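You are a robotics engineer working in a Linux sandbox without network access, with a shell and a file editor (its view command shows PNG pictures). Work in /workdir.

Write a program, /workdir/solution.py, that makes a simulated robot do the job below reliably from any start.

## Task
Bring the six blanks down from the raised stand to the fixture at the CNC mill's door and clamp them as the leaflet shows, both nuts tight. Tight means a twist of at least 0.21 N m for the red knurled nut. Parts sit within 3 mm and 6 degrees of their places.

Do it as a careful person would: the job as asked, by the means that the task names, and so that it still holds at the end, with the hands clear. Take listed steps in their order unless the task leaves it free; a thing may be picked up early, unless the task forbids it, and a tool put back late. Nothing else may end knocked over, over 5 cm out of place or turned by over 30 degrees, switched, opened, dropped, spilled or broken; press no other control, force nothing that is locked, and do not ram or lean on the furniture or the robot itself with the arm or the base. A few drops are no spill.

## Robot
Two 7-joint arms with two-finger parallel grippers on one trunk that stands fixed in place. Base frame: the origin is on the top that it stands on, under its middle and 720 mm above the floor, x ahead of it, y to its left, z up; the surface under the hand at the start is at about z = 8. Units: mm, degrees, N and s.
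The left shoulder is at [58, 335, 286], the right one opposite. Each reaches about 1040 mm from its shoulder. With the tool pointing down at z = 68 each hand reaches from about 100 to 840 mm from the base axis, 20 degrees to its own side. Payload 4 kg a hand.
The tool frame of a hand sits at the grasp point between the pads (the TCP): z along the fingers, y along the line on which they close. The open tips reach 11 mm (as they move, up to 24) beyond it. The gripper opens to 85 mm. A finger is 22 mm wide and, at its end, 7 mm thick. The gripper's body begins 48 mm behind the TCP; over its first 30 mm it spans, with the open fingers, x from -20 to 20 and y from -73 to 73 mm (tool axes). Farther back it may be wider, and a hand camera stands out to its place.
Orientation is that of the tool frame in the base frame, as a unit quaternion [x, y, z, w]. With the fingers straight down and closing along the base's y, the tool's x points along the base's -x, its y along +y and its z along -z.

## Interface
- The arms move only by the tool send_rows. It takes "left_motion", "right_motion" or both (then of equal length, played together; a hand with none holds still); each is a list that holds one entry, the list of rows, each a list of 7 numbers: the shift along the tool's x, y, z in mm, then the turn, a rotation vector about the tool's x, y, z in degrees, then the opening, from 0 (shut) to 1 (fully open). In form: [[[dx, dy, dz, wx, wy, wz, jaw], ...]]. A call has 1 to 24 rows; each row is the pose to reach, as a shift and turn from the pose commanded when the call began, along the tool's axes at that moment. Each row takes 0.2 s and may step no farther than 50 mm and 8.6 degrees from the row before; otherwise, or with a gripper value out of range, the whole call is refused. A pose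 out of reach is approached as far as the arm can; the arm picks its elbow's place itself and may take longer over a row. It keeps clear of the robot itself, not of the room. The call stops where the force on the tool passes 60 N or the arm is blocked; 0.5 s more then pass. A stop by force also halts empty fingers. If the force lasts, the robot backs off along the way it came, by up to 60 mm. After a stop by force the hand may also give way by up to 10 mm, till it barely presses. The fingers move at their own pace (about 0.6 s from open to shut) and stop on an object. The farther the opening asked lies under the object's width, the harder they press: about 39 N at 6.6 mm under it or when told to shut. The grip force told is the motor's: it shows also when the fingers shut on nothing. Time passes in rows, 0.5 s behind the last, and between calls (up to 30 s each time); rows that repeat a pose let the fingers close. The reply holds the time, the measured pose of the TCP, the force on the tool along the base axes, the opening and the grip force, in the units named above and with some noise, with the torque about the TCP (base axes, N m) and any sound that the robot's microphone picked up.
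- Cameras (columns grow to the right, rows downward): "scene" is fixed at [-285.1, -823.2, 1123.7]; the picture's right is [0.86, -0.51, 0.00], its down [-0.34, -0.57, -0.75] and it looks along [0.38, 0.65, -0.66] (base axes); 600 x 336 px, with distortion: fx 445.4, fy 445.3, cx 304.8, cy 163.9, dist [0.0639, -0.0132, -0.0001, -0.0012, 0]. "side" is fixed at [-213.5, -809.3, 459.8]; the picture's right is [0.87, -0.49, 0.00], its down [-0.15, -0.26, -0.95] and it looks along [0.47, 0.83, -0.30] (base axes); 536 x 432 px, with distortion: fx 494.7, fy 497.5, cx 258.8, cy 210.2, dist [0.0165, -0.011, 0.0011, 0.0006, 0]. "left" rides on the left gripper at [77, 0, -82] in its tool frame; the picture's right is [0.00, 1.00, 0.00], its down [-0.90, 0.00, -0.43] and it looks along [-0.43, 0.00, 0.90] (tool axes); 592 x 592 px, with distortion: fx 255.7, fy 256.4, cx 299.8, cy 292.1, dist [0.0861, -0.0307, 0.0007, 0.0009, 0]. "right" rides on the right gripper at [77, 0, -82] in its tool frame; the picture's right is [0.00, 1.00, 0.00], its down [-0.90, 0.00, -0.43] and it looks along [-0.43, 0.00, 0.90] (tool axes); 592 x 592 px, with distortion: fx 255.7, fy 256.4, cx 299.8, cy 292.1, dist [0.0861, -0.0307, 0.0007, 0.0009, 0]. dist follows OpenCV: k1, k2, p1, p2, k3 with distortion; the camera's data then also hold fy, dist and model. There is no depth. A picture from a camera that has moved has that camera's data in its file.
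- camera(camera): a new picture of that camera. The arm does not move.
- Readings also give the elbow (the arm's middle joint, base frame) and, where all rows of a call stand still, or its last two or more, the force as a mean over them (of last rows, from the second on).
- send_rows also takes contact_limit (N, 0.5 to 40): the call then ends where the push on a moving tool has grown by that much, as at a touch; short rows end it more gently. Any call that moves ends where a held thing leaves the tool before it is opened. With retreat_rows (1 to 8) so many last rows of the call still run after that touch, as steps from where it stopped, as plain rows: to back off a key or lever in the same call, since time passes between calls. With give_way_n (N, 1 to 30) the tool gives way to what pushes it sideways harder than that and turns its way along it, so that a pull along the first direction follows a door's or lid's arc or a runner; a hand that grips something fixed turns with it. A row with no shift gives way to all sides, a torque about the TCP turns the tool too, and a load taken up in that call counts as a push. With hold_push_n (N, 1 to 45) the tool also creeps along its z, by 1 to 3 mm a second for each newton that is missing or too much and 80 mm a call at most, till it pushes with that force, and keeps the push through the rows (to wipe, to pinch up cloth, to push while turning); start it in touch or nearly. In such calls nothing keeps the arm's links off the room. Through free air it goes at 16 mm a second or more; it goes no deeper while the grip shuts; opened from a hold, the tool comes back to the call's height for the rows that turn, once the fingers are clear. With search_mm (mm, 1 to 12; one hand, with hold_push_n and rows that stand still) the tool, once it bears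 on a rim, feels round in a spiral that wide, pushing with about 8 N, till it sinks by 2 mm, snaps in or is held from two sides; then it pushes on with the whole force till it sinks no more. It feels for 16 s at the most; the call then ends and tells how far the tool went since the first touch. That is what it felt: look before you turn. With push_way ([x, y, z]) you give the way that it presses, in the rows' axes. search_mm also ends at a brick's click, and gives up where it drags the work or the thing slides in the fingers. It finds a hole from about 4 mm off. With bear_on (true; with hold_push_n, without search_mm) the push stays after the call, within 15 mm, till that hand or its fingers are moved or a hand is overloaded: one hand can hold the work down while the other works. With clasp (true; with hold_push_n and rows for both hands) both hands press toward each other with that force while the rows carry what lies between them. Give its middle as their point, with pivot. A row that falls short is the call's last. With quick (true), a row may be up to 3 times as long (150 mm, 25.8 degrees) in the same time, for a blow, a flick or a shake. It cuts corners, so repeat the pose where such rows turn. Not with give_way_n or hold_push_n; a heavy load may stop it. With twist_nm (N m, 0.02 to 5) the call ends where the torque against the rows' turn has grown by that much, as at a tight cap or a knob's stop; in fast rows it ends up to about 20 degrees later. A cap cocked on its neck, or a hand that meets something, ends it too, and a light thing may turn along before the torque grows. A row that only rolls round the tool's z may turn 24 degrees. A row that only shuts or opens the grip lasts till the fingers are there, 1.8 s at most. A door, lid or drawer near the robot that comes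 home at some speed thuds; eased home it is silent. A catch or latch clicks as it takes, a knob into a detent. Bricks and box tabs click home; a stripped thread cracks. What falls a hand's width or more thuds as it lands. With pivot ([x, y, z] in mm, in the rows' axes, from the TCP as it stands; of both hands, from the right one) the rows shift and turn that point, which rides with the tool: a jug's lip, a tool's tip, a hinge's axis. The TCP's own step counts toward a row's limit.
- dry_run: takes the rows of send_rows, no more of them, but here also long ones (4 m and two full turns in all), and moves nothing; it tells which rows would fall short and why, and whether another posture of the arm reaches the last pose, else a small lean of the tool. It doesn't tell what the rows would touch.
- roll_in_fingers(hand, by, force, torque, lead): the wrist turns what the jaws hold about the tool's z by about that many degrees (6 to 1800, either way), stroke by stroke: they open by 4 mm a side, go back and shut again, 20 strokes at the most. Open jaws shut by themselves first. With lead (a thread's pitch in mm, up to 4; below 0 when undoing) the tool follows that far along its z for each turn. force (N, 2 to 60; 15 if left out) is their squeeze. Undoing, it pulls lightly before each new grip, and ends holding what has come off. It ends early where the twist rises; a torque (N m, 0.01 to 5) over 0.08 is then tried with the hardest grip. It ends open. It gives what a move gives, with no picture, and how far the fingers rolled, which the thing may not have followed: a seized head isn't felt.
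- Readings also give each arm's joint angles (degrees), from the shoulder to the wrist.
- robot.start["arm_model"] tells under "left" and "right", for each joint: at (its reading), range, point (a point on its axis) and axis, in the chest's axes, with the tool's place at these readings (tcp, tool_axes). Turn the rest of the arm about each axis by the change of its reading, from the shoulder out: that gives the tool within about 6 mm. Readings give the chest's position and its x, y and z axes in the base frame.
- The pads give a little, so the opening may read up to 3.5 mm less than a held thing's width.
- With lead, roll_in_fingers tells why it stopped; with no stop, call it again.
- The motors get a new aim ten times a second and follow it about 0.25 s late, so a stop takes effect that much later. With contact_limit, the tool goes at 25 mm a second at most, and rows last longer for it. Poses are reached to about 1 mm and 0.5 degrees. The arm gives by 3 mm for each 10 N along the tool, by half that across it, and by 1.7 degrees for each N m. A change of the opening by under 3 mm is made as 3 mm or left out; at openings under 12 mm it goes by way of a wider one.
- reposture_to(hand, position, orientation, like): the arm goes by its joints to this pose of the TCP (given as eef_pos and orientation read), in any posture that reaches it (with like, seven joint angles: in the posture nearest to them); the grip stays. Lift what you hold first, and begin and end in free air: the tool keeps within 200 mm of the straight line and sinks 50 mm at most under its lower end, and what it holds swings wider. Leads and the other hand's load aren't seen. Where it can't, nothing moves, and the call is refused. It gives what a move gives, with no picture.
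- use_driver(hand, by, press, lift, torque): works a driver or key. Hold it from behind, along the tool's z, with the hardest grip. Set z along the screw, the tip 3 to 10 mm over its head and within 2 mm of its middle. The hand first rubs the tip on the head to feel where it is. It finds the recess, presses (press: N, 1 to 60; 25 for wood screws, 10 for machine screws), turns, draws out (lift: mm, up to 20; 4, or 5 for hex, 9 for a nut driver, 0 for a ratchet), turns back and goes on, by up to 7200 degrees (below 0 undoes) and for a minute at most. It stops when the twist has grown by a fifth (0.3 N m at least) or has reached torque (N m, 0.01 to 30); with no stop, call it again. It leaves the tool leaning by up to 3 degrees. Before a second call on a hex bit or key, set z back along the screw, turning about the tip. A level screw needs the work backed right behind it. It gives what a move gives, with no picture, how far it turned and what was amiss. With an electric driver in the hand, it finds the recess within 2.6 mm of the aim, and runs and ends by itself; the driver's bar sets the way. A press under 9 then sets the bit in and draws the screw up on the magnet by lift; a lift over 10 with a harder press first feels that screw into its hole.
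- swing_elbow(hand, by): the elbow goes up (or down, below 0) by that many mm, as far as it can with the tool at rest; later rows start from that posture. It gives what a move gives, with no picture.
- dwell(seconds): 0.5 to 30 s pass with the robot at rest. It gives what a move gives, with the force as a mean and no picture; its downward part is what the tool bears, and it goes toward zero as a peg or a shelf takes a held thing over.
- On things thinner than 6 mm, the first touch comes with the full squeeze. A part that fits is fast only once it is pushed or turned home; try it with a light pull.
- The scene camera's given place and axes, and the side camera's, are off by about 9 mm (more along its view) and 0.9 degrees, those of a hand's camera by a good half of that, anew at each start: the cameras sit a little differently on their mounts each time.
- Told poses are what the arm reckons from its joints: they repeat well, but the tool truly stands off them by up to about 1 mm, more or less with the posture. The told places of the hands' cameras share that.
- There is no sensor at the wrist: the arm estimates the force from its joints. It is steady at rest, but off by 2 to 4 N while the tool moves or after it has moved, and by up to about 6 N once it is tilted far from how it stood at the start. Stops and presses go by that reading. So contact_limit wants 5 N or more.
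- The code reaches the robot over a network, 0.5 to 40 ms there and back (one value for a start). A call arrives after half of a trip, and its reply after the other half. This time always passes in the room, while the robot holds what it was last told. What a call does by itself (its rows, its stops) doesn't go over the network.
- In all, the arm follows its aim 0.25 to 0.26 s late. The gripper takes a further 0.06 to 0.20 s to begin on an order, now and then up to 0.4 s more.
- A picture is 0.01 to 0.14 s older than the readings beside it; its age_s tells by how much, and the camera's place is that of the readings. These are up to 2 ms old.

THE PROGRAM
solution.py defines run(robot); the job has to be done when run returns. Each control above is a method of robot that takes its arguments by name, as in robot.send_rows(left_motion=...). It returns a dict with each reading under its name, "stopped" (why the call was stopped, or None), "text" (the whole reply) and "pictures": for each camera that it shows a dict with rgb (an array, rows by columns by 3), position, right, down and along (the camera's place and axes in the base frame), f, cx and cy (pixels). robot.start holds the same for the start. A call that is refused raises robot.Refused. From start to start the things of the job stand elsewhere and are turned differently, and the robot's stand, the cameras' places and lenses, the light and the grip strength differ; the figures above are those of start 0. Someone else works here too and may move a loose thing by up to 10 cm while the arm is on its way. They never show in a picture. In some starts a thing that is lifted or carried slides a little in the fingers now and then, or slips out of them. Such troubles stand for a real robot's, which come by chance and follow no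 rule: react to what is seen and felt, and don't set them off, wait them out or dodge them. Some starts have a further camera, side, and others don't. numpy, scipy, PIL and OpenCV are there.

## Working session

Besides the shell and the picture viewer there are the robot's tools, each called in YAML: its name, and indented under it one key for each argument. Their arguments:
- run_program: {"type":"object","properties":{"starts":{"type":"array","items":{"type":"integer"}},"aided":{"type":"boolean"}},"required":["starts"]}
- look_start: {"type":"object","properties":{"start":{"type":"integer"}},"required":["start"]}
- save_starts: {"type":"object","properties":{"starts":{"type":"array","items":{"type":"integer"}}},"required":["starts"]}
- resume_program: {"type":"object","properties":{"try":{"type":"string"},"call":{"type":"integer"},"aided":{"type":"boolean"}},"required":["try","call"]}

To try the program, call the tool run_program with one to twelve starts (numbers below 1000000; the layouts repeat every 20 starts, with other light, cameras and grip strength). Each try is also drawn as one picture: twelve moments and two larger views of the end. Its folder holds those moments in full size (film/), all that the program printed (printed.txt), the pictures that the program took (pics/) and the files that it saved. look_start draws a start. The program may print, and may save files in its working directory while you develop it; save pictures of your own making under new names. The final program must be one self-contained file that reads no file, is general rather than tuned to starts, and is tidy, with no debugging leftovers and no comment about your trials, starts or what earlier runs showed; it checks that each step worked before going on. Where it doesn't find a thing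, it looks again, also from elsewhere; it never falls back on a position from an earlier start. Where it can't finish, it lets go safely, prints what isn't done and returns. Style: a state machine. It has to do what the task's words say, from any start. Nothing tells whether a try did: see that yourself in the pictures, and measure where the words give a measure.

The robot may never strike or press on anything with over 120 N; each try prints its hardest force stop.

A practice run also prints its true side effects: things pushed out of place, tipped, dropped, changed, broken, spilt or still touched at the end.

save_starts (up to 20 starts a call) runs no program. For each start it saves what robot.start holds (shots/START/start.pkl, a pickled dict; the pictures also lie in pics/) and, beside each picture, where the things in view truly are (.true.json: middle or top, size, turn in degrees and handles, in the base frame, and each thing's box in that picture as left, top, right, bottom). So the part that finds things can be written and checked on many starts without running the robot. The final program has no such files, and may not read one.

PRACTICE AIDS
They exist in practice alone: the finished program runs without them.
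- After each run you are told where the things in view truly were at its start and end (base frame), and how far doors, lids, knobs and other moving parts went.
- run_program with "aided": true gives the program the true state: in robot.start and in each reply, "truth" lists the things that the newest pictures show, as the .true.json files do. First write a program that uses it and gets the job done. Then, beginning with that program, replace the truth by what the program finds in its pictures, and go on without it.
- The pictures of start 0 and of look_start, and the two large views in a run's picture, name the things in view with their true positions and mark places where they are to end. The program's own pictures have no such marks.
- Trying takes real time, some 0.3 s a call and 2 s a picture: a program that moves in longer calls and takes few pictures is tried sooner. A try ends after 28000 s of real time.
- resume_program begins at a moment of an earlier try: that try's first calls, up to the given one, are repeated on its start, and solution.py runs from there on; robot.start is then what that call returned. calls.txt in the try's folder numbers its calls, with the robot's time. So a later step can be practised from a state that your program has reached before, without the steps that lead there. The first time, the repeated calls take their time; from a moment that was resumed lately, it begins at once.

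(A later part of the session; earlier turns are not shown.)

View /workdir/v/scene0.png

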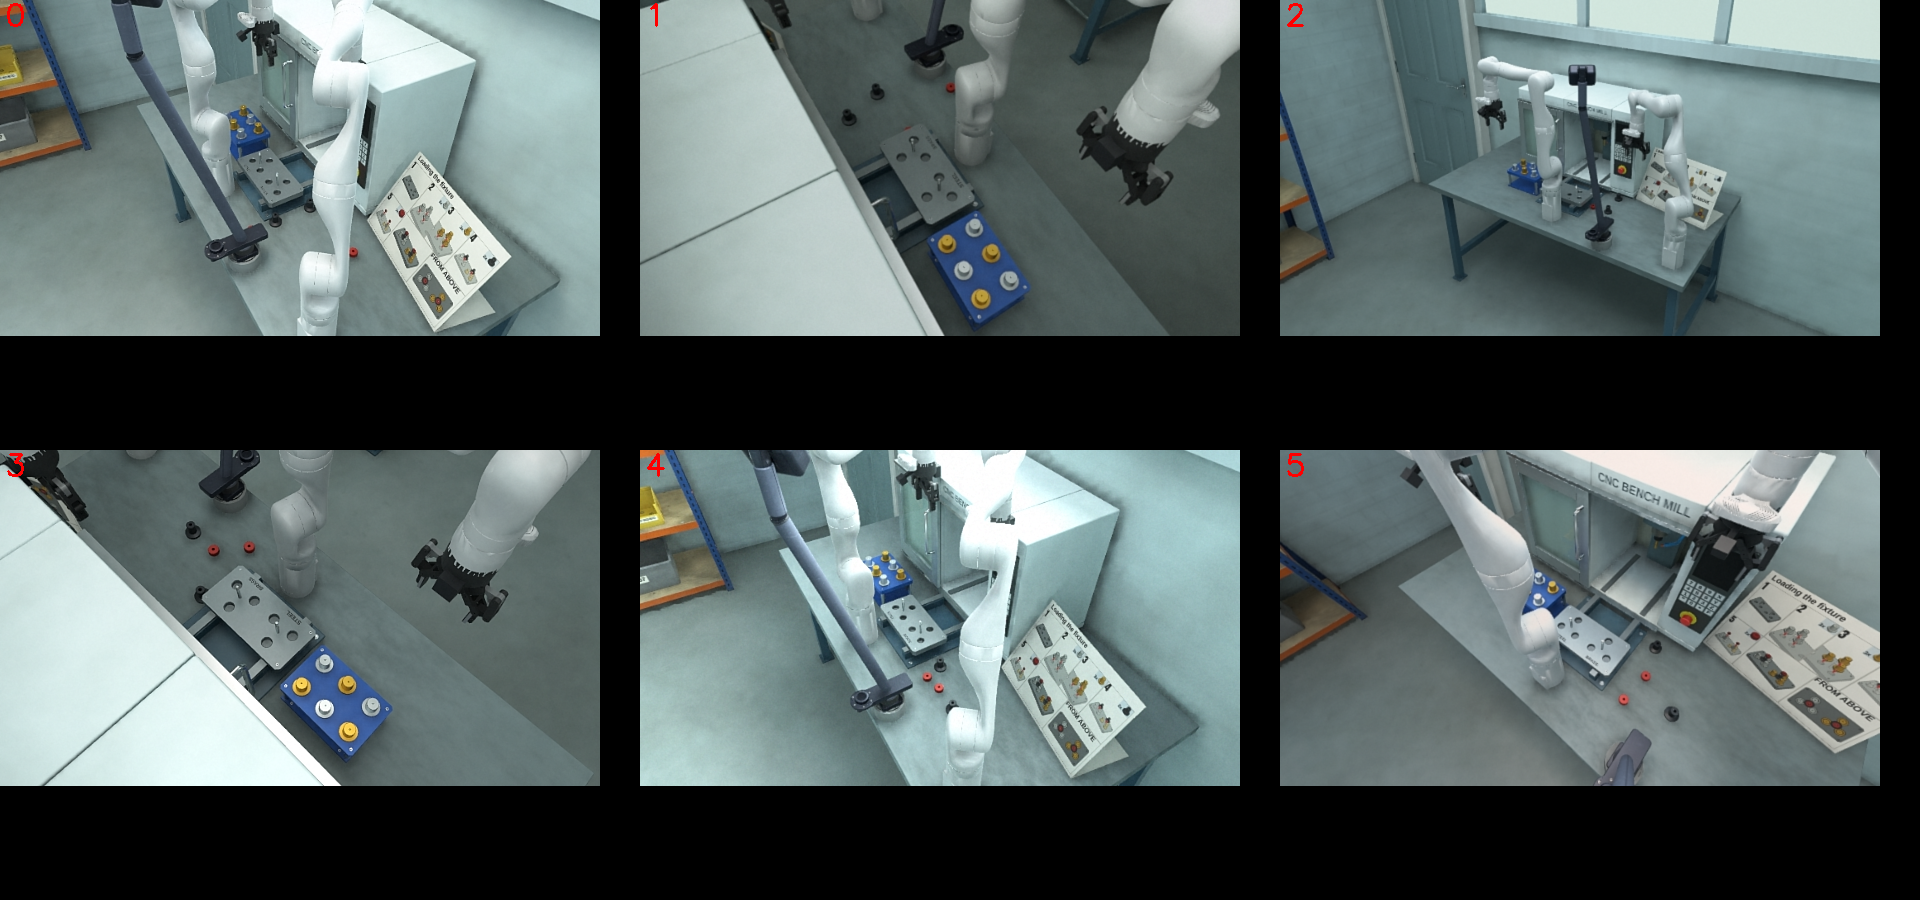

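View /workdir/v/side0.png

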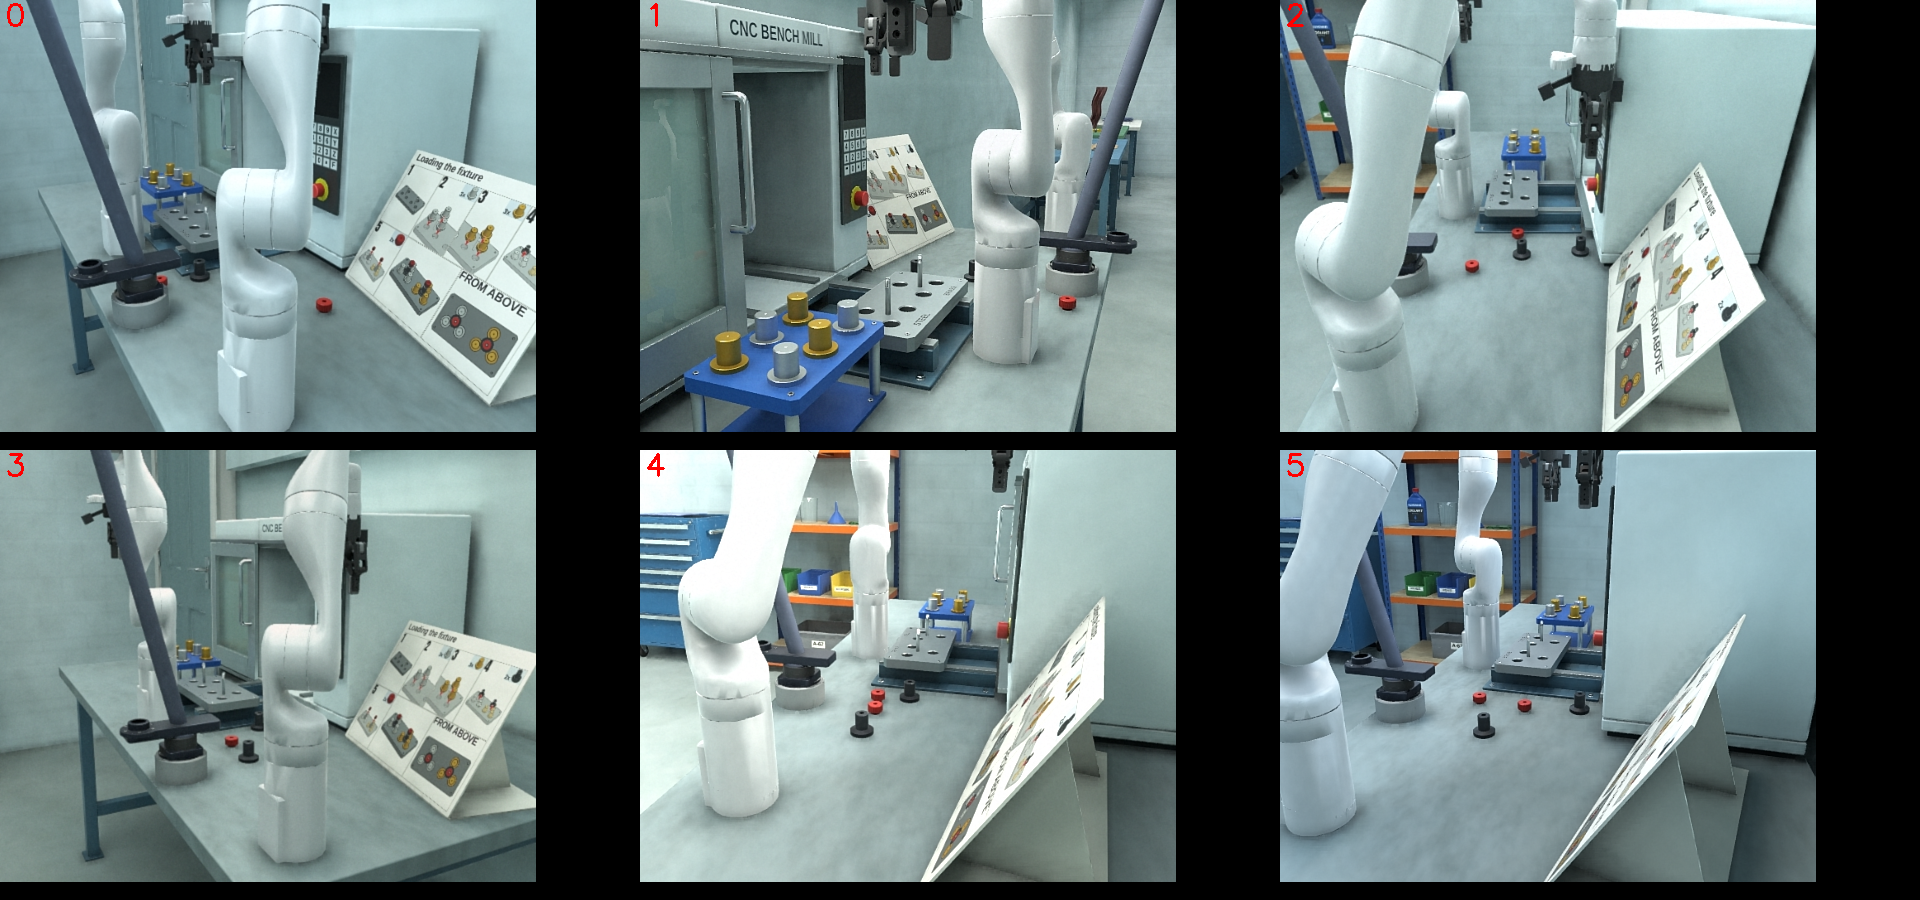

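View /workdir/v/right0.png

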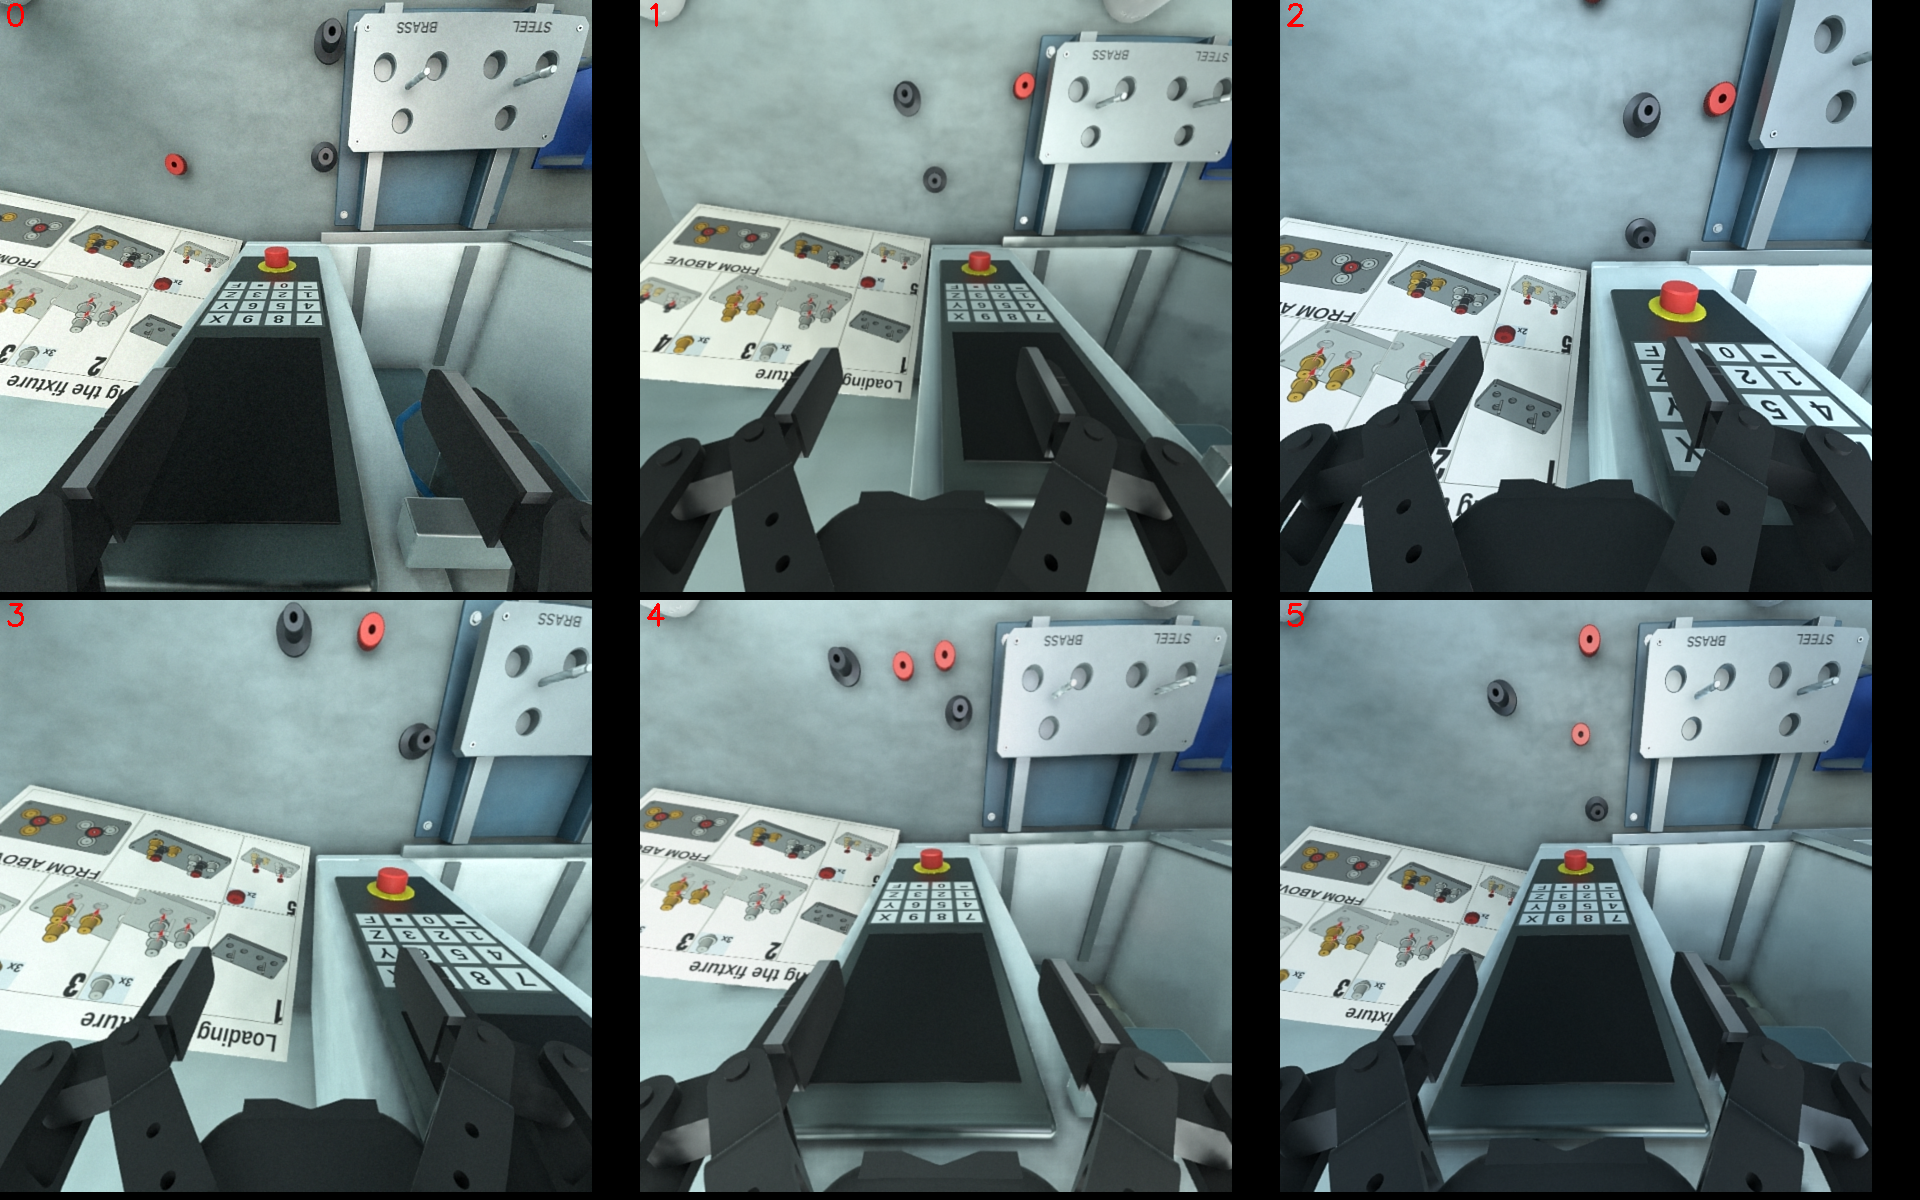

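View /workdir/v/left0.png

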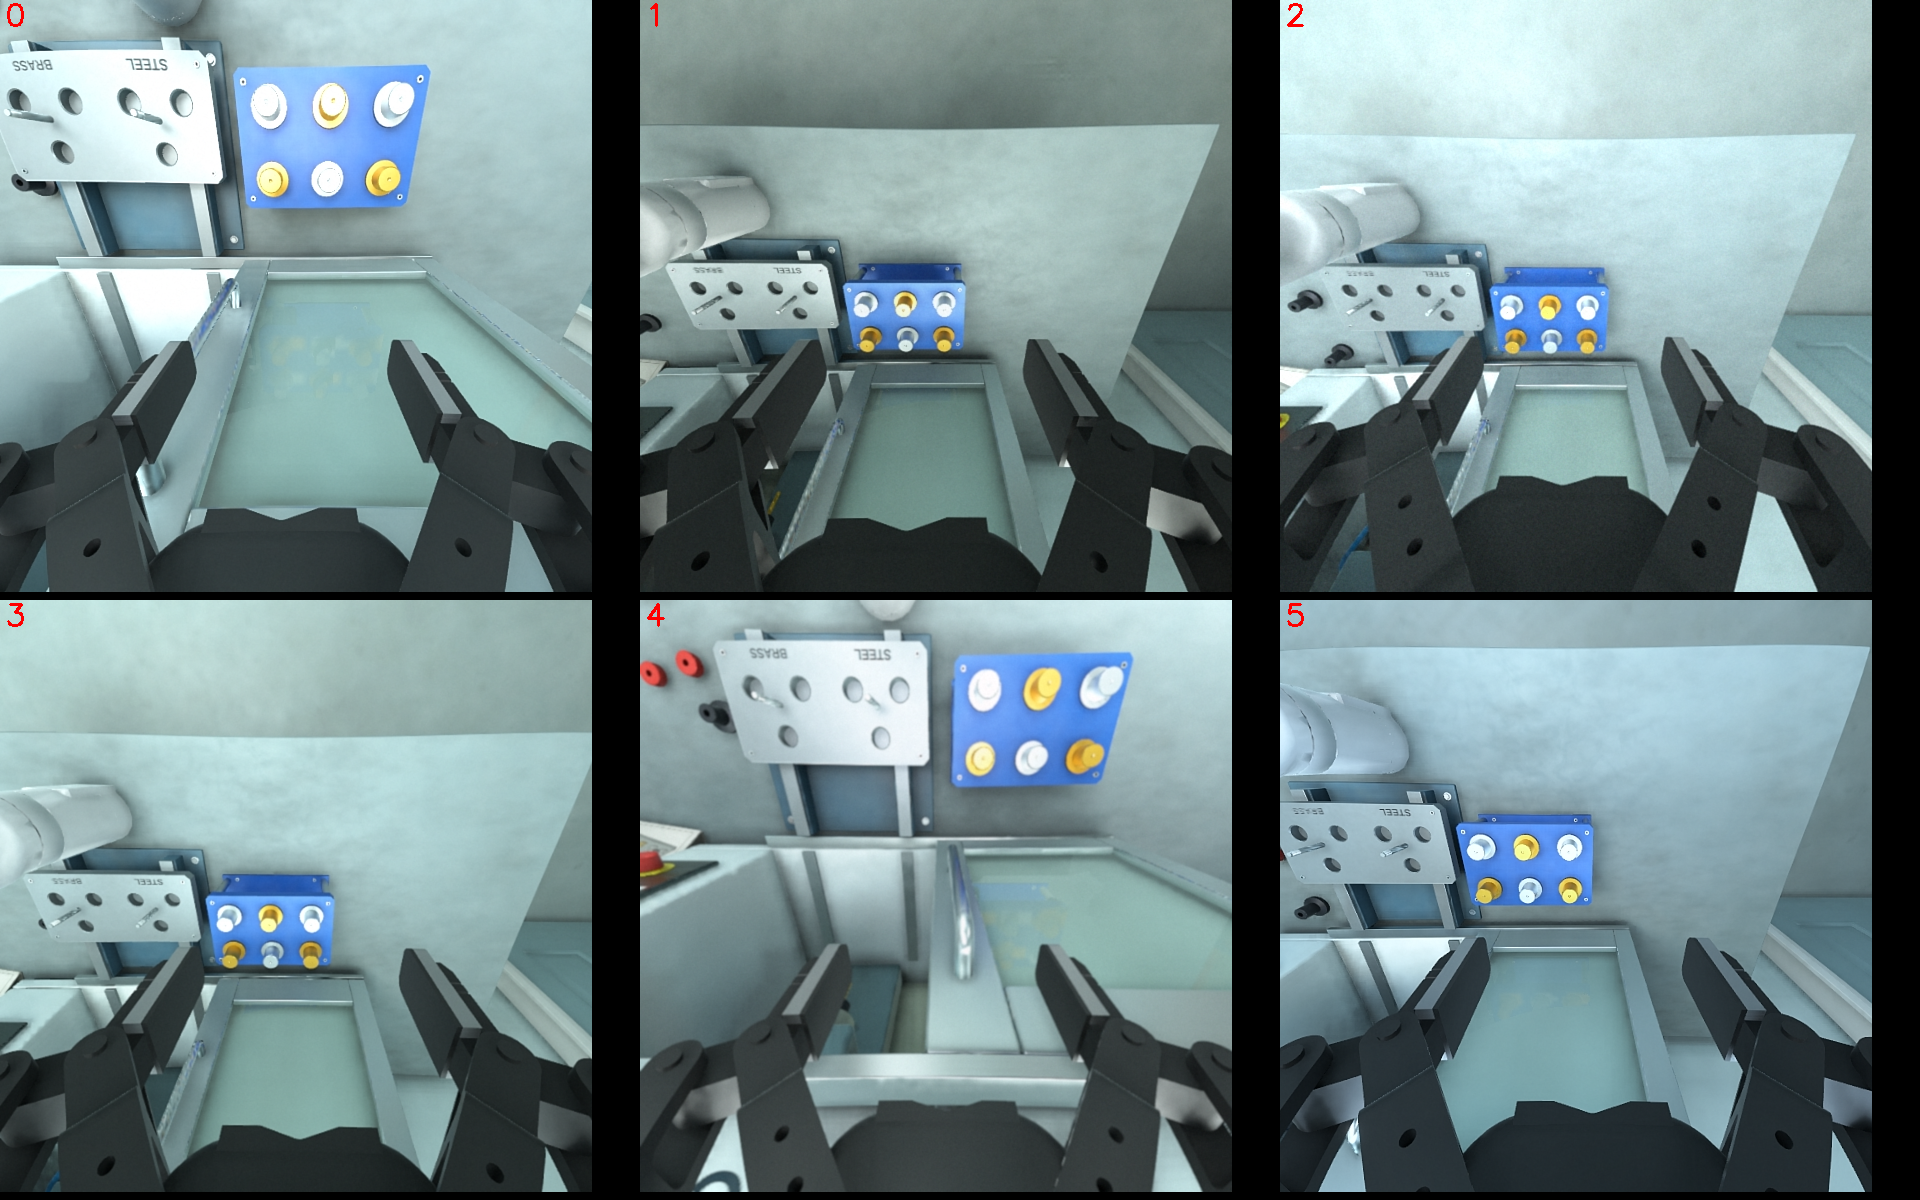

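look_start:
  start: 6

```text
t: 0.0
left_eef_pos: [66.3, 680.3, 424.6]
left_orientation: [-0.001, 1.0, 0.0, 0.0]
left_ft_force: [0.0, 0.0, 0.0]
left_wrist_torque: [0.0, 0.0, 0.0]
left_width: 85.2
left_grip_force: 0.0
left_joint angles: [-71.3, 4.8, 20.1, 80.2, -1.6, 95.3, -88.9]
left_elbow: [66.0, 367.0, 705.0]
right_eef_pos: [375.1, 31.4, 294.7]
right_orientation: [0.0, 1.0, 0.0, 0.0]
right_ft_force: [0.0, 0.0, 0.0]
right_wrist_torque: [0.0, 0.0, 0.0]
right_width: 85.2
right_grip_force: 0.0
right_joint angles: [50.5, 24.1, 2.8, 78.0, -1.2, 78.0, 132.2]
right_elbow: [173.0, -201.1, 670.0]
chest position: [0.1, 0.0, 285.8]
chest axes: [[1.0, 0.0004, 0.0], [-0.0004, 1.0, 0.0], [0.0, 0.0, 1.0]]
pictures: runs/002_start6/pics/000_scene.png, runs/002_start6/pics/000_right.png, runs/002_start6/pics/000_left.png, runs/002_start6/pics/000_side.png
```

View /workdir/runs/002_start6/pics/000_scene.png

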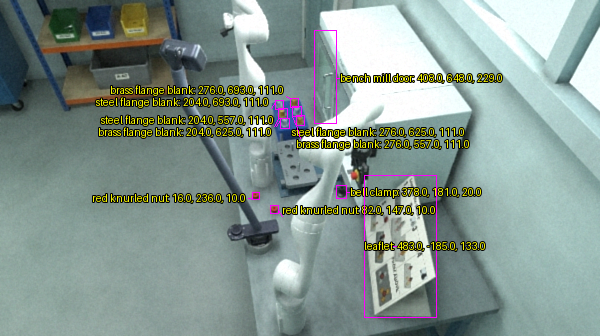

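View /workdir/v/scene1.png

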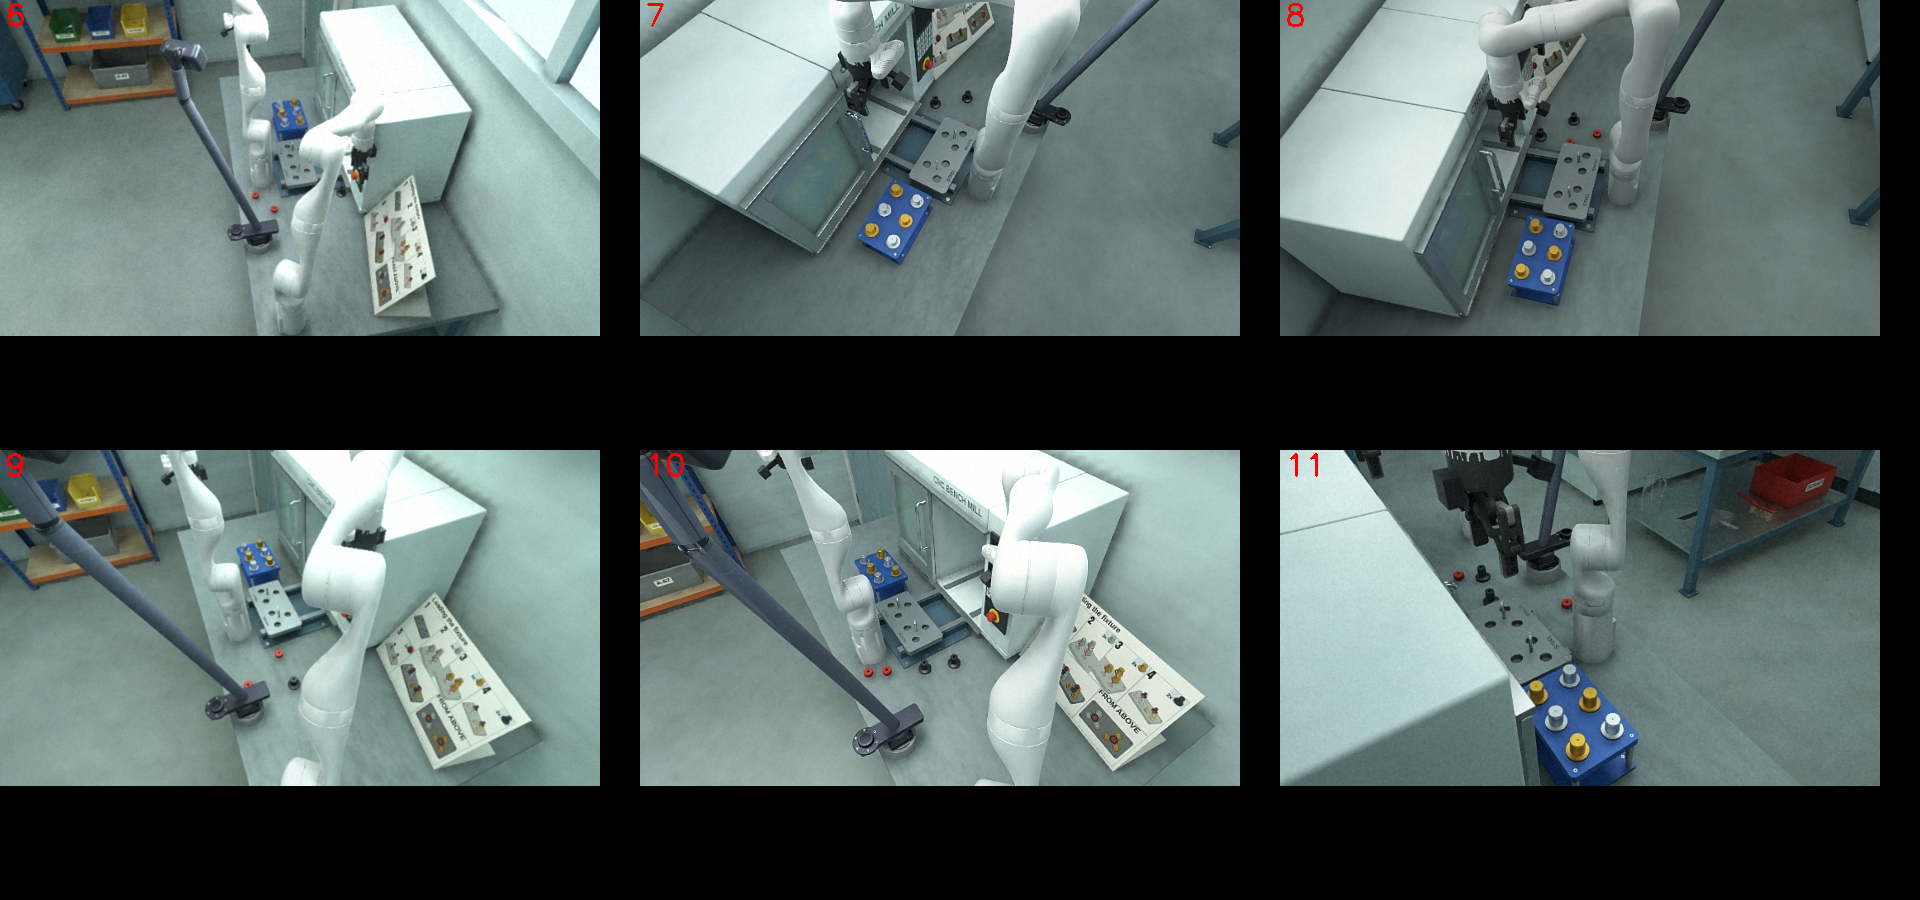

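View /workdir/v/side1.png

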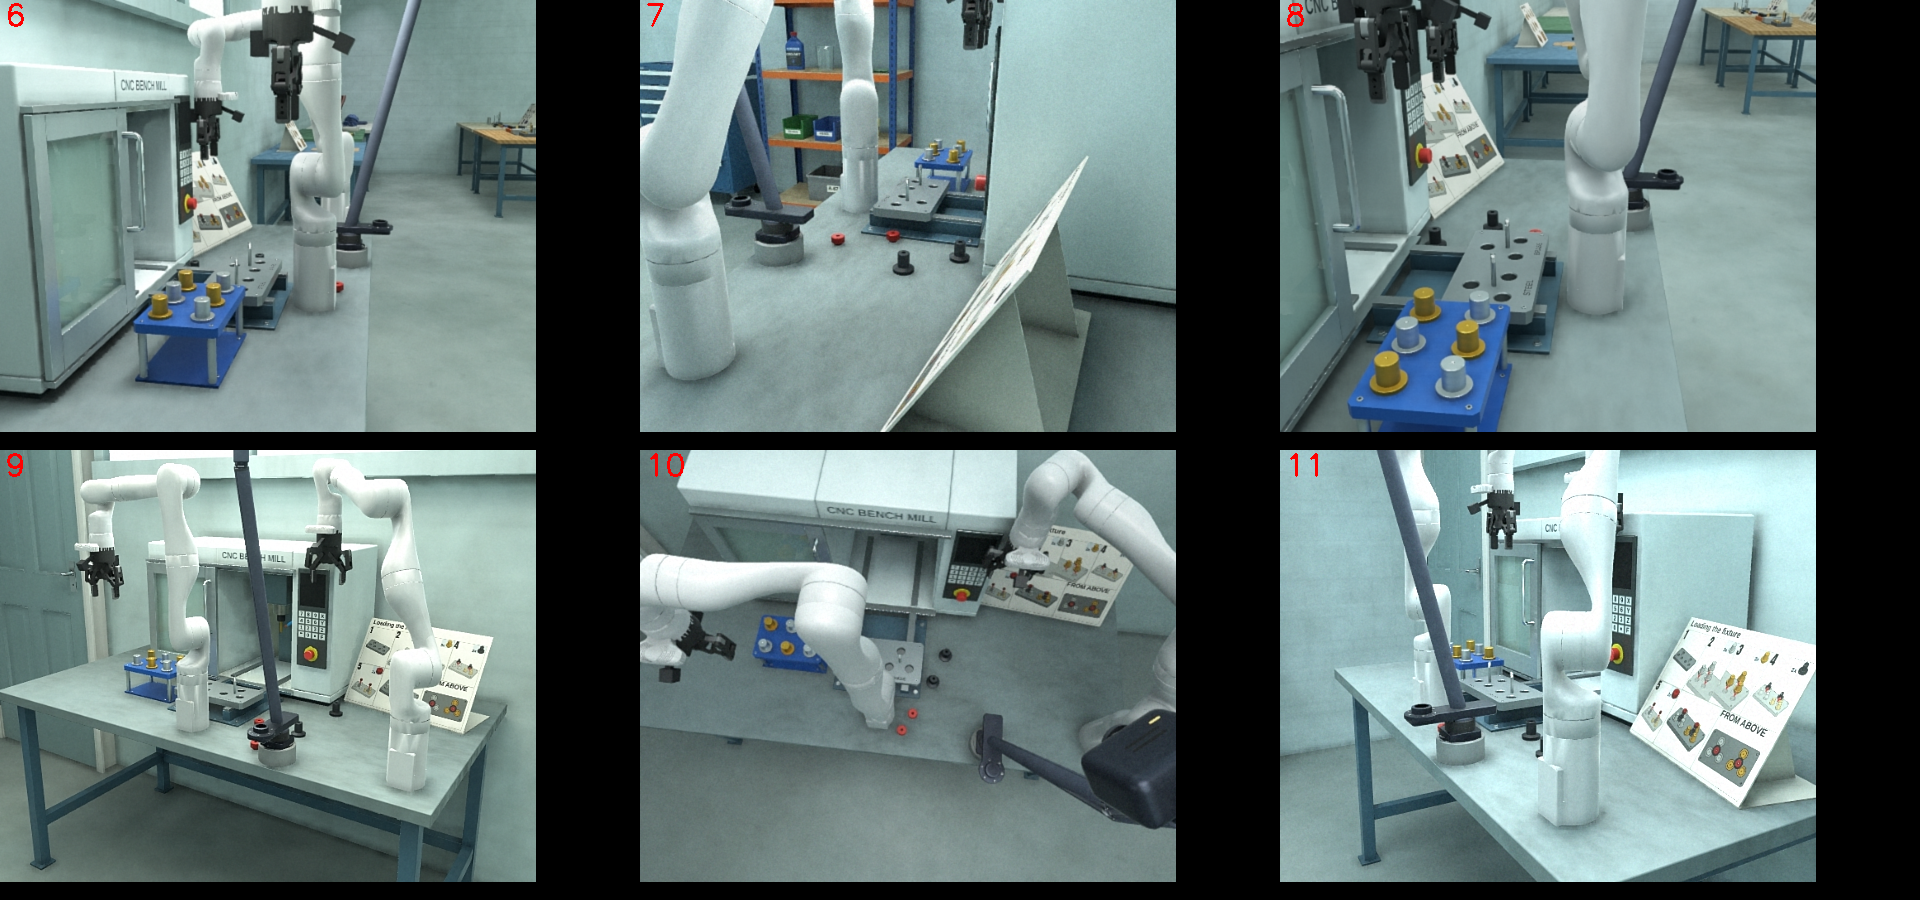

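```bash
mkdir -p /workdir/dev && cd /workdir/dev && cat > util.py <<'EOF'
import pickle, json, numpy as np, cv2
from scipy.spatial.transform import Rotation as Rot
def load(s): return pickle.load(open(f'/workdir/shots/{s}/start.pkl','rb'))
def truth(s): return json.load(open(f'/workdir/shots/{s}/pics/000_left.true.json'))['things']
def K(p): return np.array([[p['f'],0,p['cx']],[0,p['fy'],p['cy']],[0,0,1.]])
def RW(p): return np.array([p['right'],p['down'],p['along']]).T
def ray(p,uv):
    n=cv2.undistortPoints(np.array(uv,float).reshape(-1,1,2),K(p),np.array(p['dist'],float)).reshape(-1,2)
    return np.c_[n,np.ones(len(n))]@RW(p).T
def onz(p,uv,z):
    r=ray(p,uv); c=np.array(p['position'])
    return c+r*((z-c[2])/r[:,2:3])
EOF
python3 -c "
from util import *
d=load(0)
for z in (50,60,70):
  print(z)
  print(onz(d['pictures']['left'],[(19,101),(70,101),(63,152),(130,102),(181,102),(167,153)],z).round())
  print(onz(d['pictures']['right'],[(384,66),(436,65),(402,119),(494,64),(546,63),(505,117)],z).round())
for s in range(20):
  d=load(s)
  for h in ('left','right'):
    R=Rot.from_quat(d[h+'_orientation']).as_matrix(); p=d['pictures'][h]
    print(s,h,(R.T@(p['position']-np.array(d[h+'_eef_pos']))).round(1),(R.T@p['along']).round(4),(R.T@p['right']).round(4),end=' | ')
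  print()
"
```

```text
50
[[188. 131.  50.]
 [188. 196.  50.]
 [245. 165.  50.]
 [188. 271.  50.]
 [187. 335.  50.]
 [243. 303.  50.]]
[[177. 166.  50.]
 [177. 235.  50.]
 [235. 201.  50.]
 [177. 311.  50.]
 [176. 379.  50.]
 [235. 346.  50.]]
60
[[190. 140.  60.]
 [190. 203.  60.]
 [245. 173.  60.]
 [190. 276.  60.]
 [188. 338.  60.]
 [243. 308.  60.]]
[[179. 163.  60.]
 [179. 231.  60.]
 [236. 198.  60.]
 [179. 305.  60.]
 [178. 372.  60.]
 [237. 340.  60.]]
70
[[191. 149.  70.]
 [192. 210.  70.]
 [245. 181.  70.]
 [191. 281.  70.]
 [190. 342.  70.]
 [244. 312.  70.]]
[[182. 161.  70.]
 [182. 227.  70.]
 [237. 195.  70.]
 [182. 300.  70.]
 [181. 365.  70.]
 [238. 333.  70.]]
0 left [ 76.2  -0.4 -81.9] [-4.304e-01 -4.000e-04  9.027e-01] [1.e-04 1.e+00 5.e-04] | 0 right [ 76.8   0.6 -81.1] [-4.306e-01  2.000e-04  9.026e-01] [-5.e-04  1.e+00 -5.e-04] | 
1 left [ 76.6   0.  -82. ] [-4.295e-01  9.000e-04  9.031e-01] [ 1.6e-03  1.0e+00 -2.0e-04] | 1 right [ 77.2   0.3 -81.2] [-0.4298  0.0021  0.903 ] [ 0.0016  1.     -0.0016] | 
2 left [ 76.8  -0.7 -82.2] [-0.4311  0.0022  0.9023] [ 4.0e-04  1.0e+00 -2.2e-03] | 2 right [ 76.5   0.3 -80.9] [-0.4317  0.0019  0.902 ] [ 0.001   1.     -0.0017] | 
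3 left [ 76.5   0.2 -82.1] [-4.319e-01  2.000e-04  9.020e-01] [9.e-04 1.e+00 1.e-04] | 3 right [ 77.1   0.3 -81. ] [-4.312e-01  5.000e-04  9.023e-01] [ 8.e-04  1.e+00 -3.e-04] | 
4 left [ 76.4   0.2 -82. ] [-4.304e-01 -1.000e-04  9.027e-01] [1.3e-03 1.0e+00 8.0e-04] | 4 right [ 77.    0.3 -81.2] [-4.303e-01 -7.000e-04  9.027e-01] [8.0e-04 1.0e+00 1.1e-03] | 
5 left [ 76.2  -0.1 -82.2] [-0.4281  0.0019  0.9037] [ 0.0013  1.     -0.0014] | 5 right [ 76.9   0.6 -80.5] [-0.4293  0.0012  0.9031] [ 1.e-03  1.e+00 -9.e-04] | 
6 left [ 76.9   0.4 -81.8] [-4.313e-01  1.000e-04  9.022e-01] [1.e-03 1.e+00 5.e-04] | 6 right [ 77.3   0.2 -81.2] [-4.310e-01 -2.000e-04  9.023e-01] [1.1e-03 1.0e+00 7.0e-04] | 
7 left [ 76.6   0.4 -82.2] [-4.310e-01 -1.000e-04  9.024e-01] [9.e-04 1.e+00 5.e-04] | 7 right [ 77.1   0.3 -81.1] [-4.314e-01  9.000e-04  9.022e-01] [2.1e-03 1.0e+00 1.0e-04] | 
8 left [ 77.6   0.2 -82.2] [-4.291e-01  7.000e-04  9.032e-01] [ 3.e-04  1.e+00 -6.e-04] | 8 right [ 76.7  -0.5 -81.3] [-0.429   0.001   0.9032] [-7.0e-04  1.0e+00 -1.4e-03] | 
9 left [ 76.5  -0.6 -82.3] [-0.4297  0.001   0.903 ] [ 6.e-04  1.e+00 -8.e-04] | 9 right [ 76.3   0.3 -81.1] [-4.294e-01  2.000e-04  9.031e-01] [7.e-04 1.e+00 1.e-04] | 
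10 left [ 77.2   0.1 -81.9] [-0.4311 -0.0019  0.9023] [-0.0012  1.      0.0016] | 10 right [ 76.8  -0.1 -81.1] [-0.4314 -0.0024  0.9021] [-0.0019  1.      0.0018] | 
11 left [ 76.3   0.2 -80. ] [-4.305e-01  4.000e-04  9.025e-01] [1.3e-03 1.0e+00 1.0e-04] | 11 right [ 77.1  -0.2 -81. ] [-4.295e-01 -1.000e-04  9.032e-01] [8.e-04 1.e+00 5.e-04] | 
12 left [ 77.1  -0.5 -82.3] [-0.4291 -0.0021  0.9032] [-9.e-04  1.e+00  2.e-03] | 12 right [ 76.7   0.2 -80.8] [-0.4296 -0.0025  0.9031] [-0.0011  1.      0.0023] | 
13 left [ 76.6  -0.1 -81.9] [-4.312e-01 -6.000e-04  9.022e-01] [-1.8e-03  1.0e+00 -2.0e-04] | 13 right [ 77.5   0.4 -80.6] [-0.4321 -0.0016  0.9018] [-2.e-03  1.e+00  8.e-04] | 
14 left [ 76.7  -0.3 -81.9] [-0.4303  0.0019  0.9027] [ 2.0e-04  1.0e+00 -1.9e-03] | 14 right [ 76.3   0.1 -81.1] [-4.306e-01  3.000e-04  9.026e-01] [1.3e-03 1.0e+00 2.0e-04] | 
15 left [ 77.5  -0.4 -82.1] [-4.304e-01 -9.000e-04  9.027e-01] [-6.e-04  1.e+00  8.e-04] | 15 right [ 76.6  -0.3 -80.9] [-0.4305 -0.0011  0.9026] [-2.0e-04  1.0e+00  1.1e-03] | 
16 left [ 76.6   0.5 -81.7] [-0.43    0.0012  0.9028] [ 9.e-04  1.e+00 -8.e-04] | 16 right [ 77.3   0.3 -80.9] [-4.293e-01  5.000e-04  9.032e-01] [ 6.e-04  1.e+00 -2.e-04] | 
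17 left [ 77.3   0.6 -82. ] [-0.4308  0.0011  0.9025] [-2.0e-04  1.0e+00 -1.2e-03] | 17 right [ 77.3  -0.2 -81. ] [-0.4306  0.001   0.9025] [-7.0e-04  1.0e+00 -1.5e-03] | 
18 left [ 76.4   0.1 -82.4] [-4.315e-01 -3.000e-04  9.021e-01] [1.e-04 1.e+00 5.e-04] | 18 right [ 76.8   0.4 -81. ] [-4.313e-01 -5.000e-04  9.022e-01] [-1.e-04  1.e+00  5.e-04] | 
19 left [ 77.7   0.2 -82.1] [-4.313e-01 -8.000e-04  9.022e-01] [-1.5e-03  1.0e+00  1.0e-04] | 19 right [ 77.2  -0.4 -80.9] [-4.322e-01 -3.000e-04  9.017e-01] [-1.3e-03  1.0e+00 -3.0e-04] | 
```

```bash
cd /workdir/dev && cat > base.py <<'EOF'
import numpy as np, cv2, pickle, time
from scipy.spatial.transform import Rotation as Rot

DOWN = np.diag([-1.0, 1.0, -1.0])
def rz(a): return Rot.from_euler('z', a, degrees=True).as_matrix()
def ry(a): return Rot.from_euler('y', a, degrees=True).as_matrix()
def rx(a): return Rot.from_euler('x', a, degrees=True).as_matrix()
def att(yaw, pitch=0.0):
    """tool leaning so that it points `pitch` deg toward heading `yaw` (camera behind)."""
    return rz(yaw) @ ry(-pitch) @ DOWN
LOG=[]
class Arm:
    def __init__(s, robot, side):
        s.robot, s.side = robot, side
        s.read(robot.start); s.cp, s.cR = s.p.copy(), s.R.copy(); s.jaw = min(1,s.width/85)
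    def read(s, r):
        s.r=r
        s.p=np.array(r[s.side+'_eef_pos'],float); s.R=Rot.from_quat(r[s.side+'_orientation']).as_matrix()
        s.width=r[s.side+'_width']; s.F=np.array(r[s.side+'_ft_force']); s.T=np.array(r[s.side+'_wrist_torque']); s.q=np.array(r[s.side+'_joint angles'])
    def rows(s, poses, **kw):
        rows=[[*map(float,s.cR.T@(p-s.cp)), *map(float,Rot.from_matrix(s.cR.T@R).as_rotvec(degrees=True)), float(j)] for p,R,j in poses]
        t0=time.time()
        r=s.robot.send_rows(**{s.side+'_motion':[rows]}, **kw); s.read(r)
        s.cp,s.cR,s.jaw=poses[-1]
        err=s.p-s.cp; ea=Rot.from_matrix(s.R@s.cR.T).as_rotvec(degrees=True)
        print(f"{s.side} t={r['t']} n={len(rows)} p={s.p} err={err.round(2)} ea={ea.round(2)} F={s.F} T={s.T} w={s.width} g={r[s.side+'_grip_force']} q={s.q} stop={r['stopped']} pics={list(r['pictures'])} wall={time.time()-t0:.1f}")
        extra=[l for l in r['text'].split('\n') if not l.startswith(('t:','left_','right_','chest'))]
        if extra: print('   TEXT',extra)
        if r['stopped'] or np.linalg.norm(err)>8: s.cp,s.cR=s.p.copy(),s.R.copy()
        return r
    def move(s, p=None, R=None, jaw=None, step=35, astep=7, hold=0, **kw):
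        p=s.cp if p is None else np.array(p,float); R=s.cR if R is None else R; jaw=s.jaw if jaw is None else jaw
        w=Rot.from_matrix(R@s.cR.T).as_rotvec()
        n=max(1,int(np.ceil(max(np.linalg.norm(p-s.cp)/step, np.degrees(np.linalg.norm(w))/astep))))
        poses=[(s.cp+(p-s.cp)*k/n, Rot.from_rotvec(w*k/n).as_matrix()@s.cR, jaw) for k in range(1,n+1)]
        poses+=[poses[-1]]*hold
        for i in range(0,len(poses),24):
            r=s.rows(poses[i:i+24],**kw)
            if r['stopped']: break
        return r
    def snap(s, tag='', cam=None):
        cam=cam or s.side
        r=s.robot.camera(camera=cam)
        LOG.append((tag,cam,r))
        try: s.read(r)
        except KeyError as e: print('no key',e, r.keys())
        return r['pictures'][cam]
def dump():
    pickle.dump(LOG,open('log.pkl','wb'))
EOF
cat > ex1.py <<'EOF'
def run(robot):
    L,R=Arm(robot,'left'),Arm(robot,'right')
    try:
        R.move([300,31,300])
        R.move([330,-185,260],att(-13,30))
        R.snap('leaf'); print(R.r['text']); print(R.r.keys())
        R.snap('leaf');print(R.r['text'])
        R.move([420,-80,250],att(-13,30)); R.snap('leaf')
        R.move([380,-270,250],att(-13,30)); R.snap('leaf')
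        R.move([380,-70,150],att(-13,30)); R.snap('leaf')
        R.move([350,-250,150],att(-13,30)); R.snap('leaf')
        R.move([250,0,260],att(45,0)); R.snap('a')
        R.move([220,200,260],att(90,0)); R.snap('a')
        R.move([220,290,200],att(90,0)); R.snap('a')
        R.move([220,400,200],att(90,15)); R.snap('a')
        R.snap('a','side')
        R.move([220,100,200],att(90,0)); R.snap('a')
        R.move([227,93,80],att(90,0)); R.snap('a')
        R.move([227,50,70],att(90,45)); R.snap('a')
        R.move([220,0,250],att(90,0));
        L.move([240,680,300],att(-90,0)); L.snap('b')
        L.move([240,625,200],att(-90,0)); L.snap('b')
        L.move([220,500,230],att(-90,10)); L.snap('b')
        L.move([220,430,210],att(-90,20)); L.snap('b')
        L.snap('a','side')
    finally: dump()
EOF
cat base.py ex1.py > ../solution.py
```

```text
(no output)
```

run_program:
  starts: [6]
  aided: true

```text
start 6: the program ran to its end; ended at 38 s after 37 calls; force stops 0; side effects: none; picture: runs/003_start6/film.png
truly, at the start (base frame, mm): steel flange blank middle [204.0, 693.0, 111.0], turned -90.0 degrees; steel flange blank middle [204.0, 557.0, 111.0], turned -90.0 degrees; steel flange blank middle [276.0, 625.0, 111.0], turned -90.0 degrees; brass flange blank middle [204.0, 625.0, 111.0], turned -90.0 degrees; brass flange blank middle [276.0, 693.0, 111.0], turned -90.0 degrees; brass flange blank middle [276.0, 557.0, 111.0], turned -90.0 degrees; bell clamp middle [378.0, 181.0, 20.0], turned -88.0 degrees; bell clamp middle [227.0, 93.0, 20.0], turned 44.0 degrees; red knurled nut middle [16.0, 236.0, 10.0], turned 8.0 degrees; red knurled nut middle [82.0, 147.0, 10.0], turned 171.0 degrees; leaflet middle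 [483.0, -185.0, 133.0], turned -103.0 degrees; bench mill door middle [408.0, 648.0, 229.0], slid to 305.0 (shut 0.0, open 305.0)
truly, at the end (base frame, mm): steel flange blank middle [204.0, 693.0, 111.0], turned -90.0 degrees; steel flange blank middle [204.0, 557.0, 111.0], turned -90.0 degrees; steel flange blank middle [276.0, 625.0, 111.0], turned -90.0 degrees; brass flange blank middle [204.0, 625.0, 111.0], turned -90.0 degrees; brass flange blank middle [276.0, 693.0, 111.0], turned -90.0 degrees; brass flange blank middle [276.0, 557.0, 111.0], turned -90.0 degrees; bell clamp middle [378.0, 181.0, 20.0], turned -88.0 degrees; bell clamp middle [227.0, 93.0, 20.0], turned 44.0 degrees; red knurled nut middle [16.0, 236.0, 10.0], turned 8.0 degrees; red knurled nut middle [82.0, 147.0, 10.0], turned 171.0 degrees; bench mill door middle [408.0, 648.0, 229.0], slid to 305.0 (shut 0.0, open 305.0); leaflet middle [485.0, -194.0, 133.0], turned -103.0 degrees
truly, parts that move: bench mill door slides from 0 (shut) to 305 (open) mm: 305 at the start, 305 to 305 on the way, 305 at the end
up to 71 N', 'hardest press of base, trunk or arm so far: 71 N', 'stops so far: 1', 'stopped in row 7 (right hand): the arm was blocked (upper arm on something outside); the commanded pose is now the measured one']
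no key 'right_eef_pos' dict_keys(['stopped', 'text', 'taken', 'truth', 'pictures'])
right t=31.0 n=7 p=[220.4  -0.9 249.3] err=[ 0.4 -0.9 -0.7] ea=[-0.24  0.08  0.16] F=[ 0.4 -1.1 -0.2] T=[0.1  0.03 0.01] w=85.2 g=0.1 q=[  13.3   53.3 -102.6  103.    51.3   92.2  149. ] stop=None pics=[] wall=3.1
   TEXT ["right joints allow a turn about the tool's z of: [360.0, -40.0]", 'hardest press of base, trunk or arm so far: 71 N', 'stops so far: 1']
left t=34.1 n=13 p=[240.6 679.6 299.5] err=[ 0.6 -0.4 -0.5] ea=[-0.32  0.32 -0.16] F=[ 0.9 -0.7 -0.2] T=[ 0.09  0.03 -0.06] w=85.2 g=0.0 q=[-59.4  12.7   4.3  93.4  -0.9  74.3 -26. ] stop=None pics=[] wall=3.9
   TEXT ["left joints allow a turn about the tool's z of: [210.0, -160.0]", 'hardest press of base, trunk or arm so far: 71 N', 'stops so far: 1']
no key 'left_eef_pos' dict_keys(['stopped', 'text', 'taken', 'truth', 'pictures'])
left t=35.5 n=4 p=[240.6 624.6 200.2] err=[ 0.6 -0.4  0.2] ea=[-0.24  0.24 -0.08] F=[-1.5  0.3  1.1] T=[-0.19 -0.32 -0.05] w=85.2 g=0.1 q=[-55.8  12.8   3.5 113.6  -0.9  53.9 -30.2] stop=None pics=[] wall=1.2
   TEXT ["left joints allow a turn about the tool's z of: [280.0, -220.0]", 'hardest press of base, trunk or arm so far: 71 N', 'stops so far: 1']
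no key 'left_eef_pos' dict_keys(['stopped', 'text', 'taken', 'truth', 'pictures'])
left t=36.9 n=4 p=[220.3 499.3 230.2] err=[ 0.3 -0.7  0.2] ea=[-0.06  0.01  0.08] F=[ 0.9 -0.3  0.2] T=[-0.13  0.09 -0.04] w=85.2 g=0.0 q=[-53.    1.6   1.7 121.5  -6.5  65.4 -32.2] stop=None pics=[] wall=1.3
   TEXT ["left joints allow a turn about the tool's z of: [200.0, -140.0]", 'hardest press of base, trunk or arm so far: 71 N', 'stops so far: 1']
no key 'left_eef_pos' dict_keys(['stopped', 'text', 'taken', 'truth', 'pictures'])
left t=38.1 n=3 p=[219.8 429.2 210. ] err=[-0.2 -0.8  0. ] ea=[-0.11  0.23 -0.12] F=[-0.5 -0.7  1. ] T=[ 0.03  0.07 -0.03] w=85.2 g=0.0 q=[-51.4   3.1   0.9 127.7 -13.2  66.  -30.6] stop=None pics=[] wall=1.2
   TEXT ["left joints allow a turn about the tool's z of: [200.0, -140.0]", 'hardest press of base, trunk or arm so far: 71 N', 'stops so far: 1']
no key 'left_eef_pos' dict_keys(['stopped', 'text', 'taken', 'truth', 'pictures'])
no key 'left_eef_pos' dict_keys(['stopped', 'text', 'taken', 'truth', 'pictures'])
```

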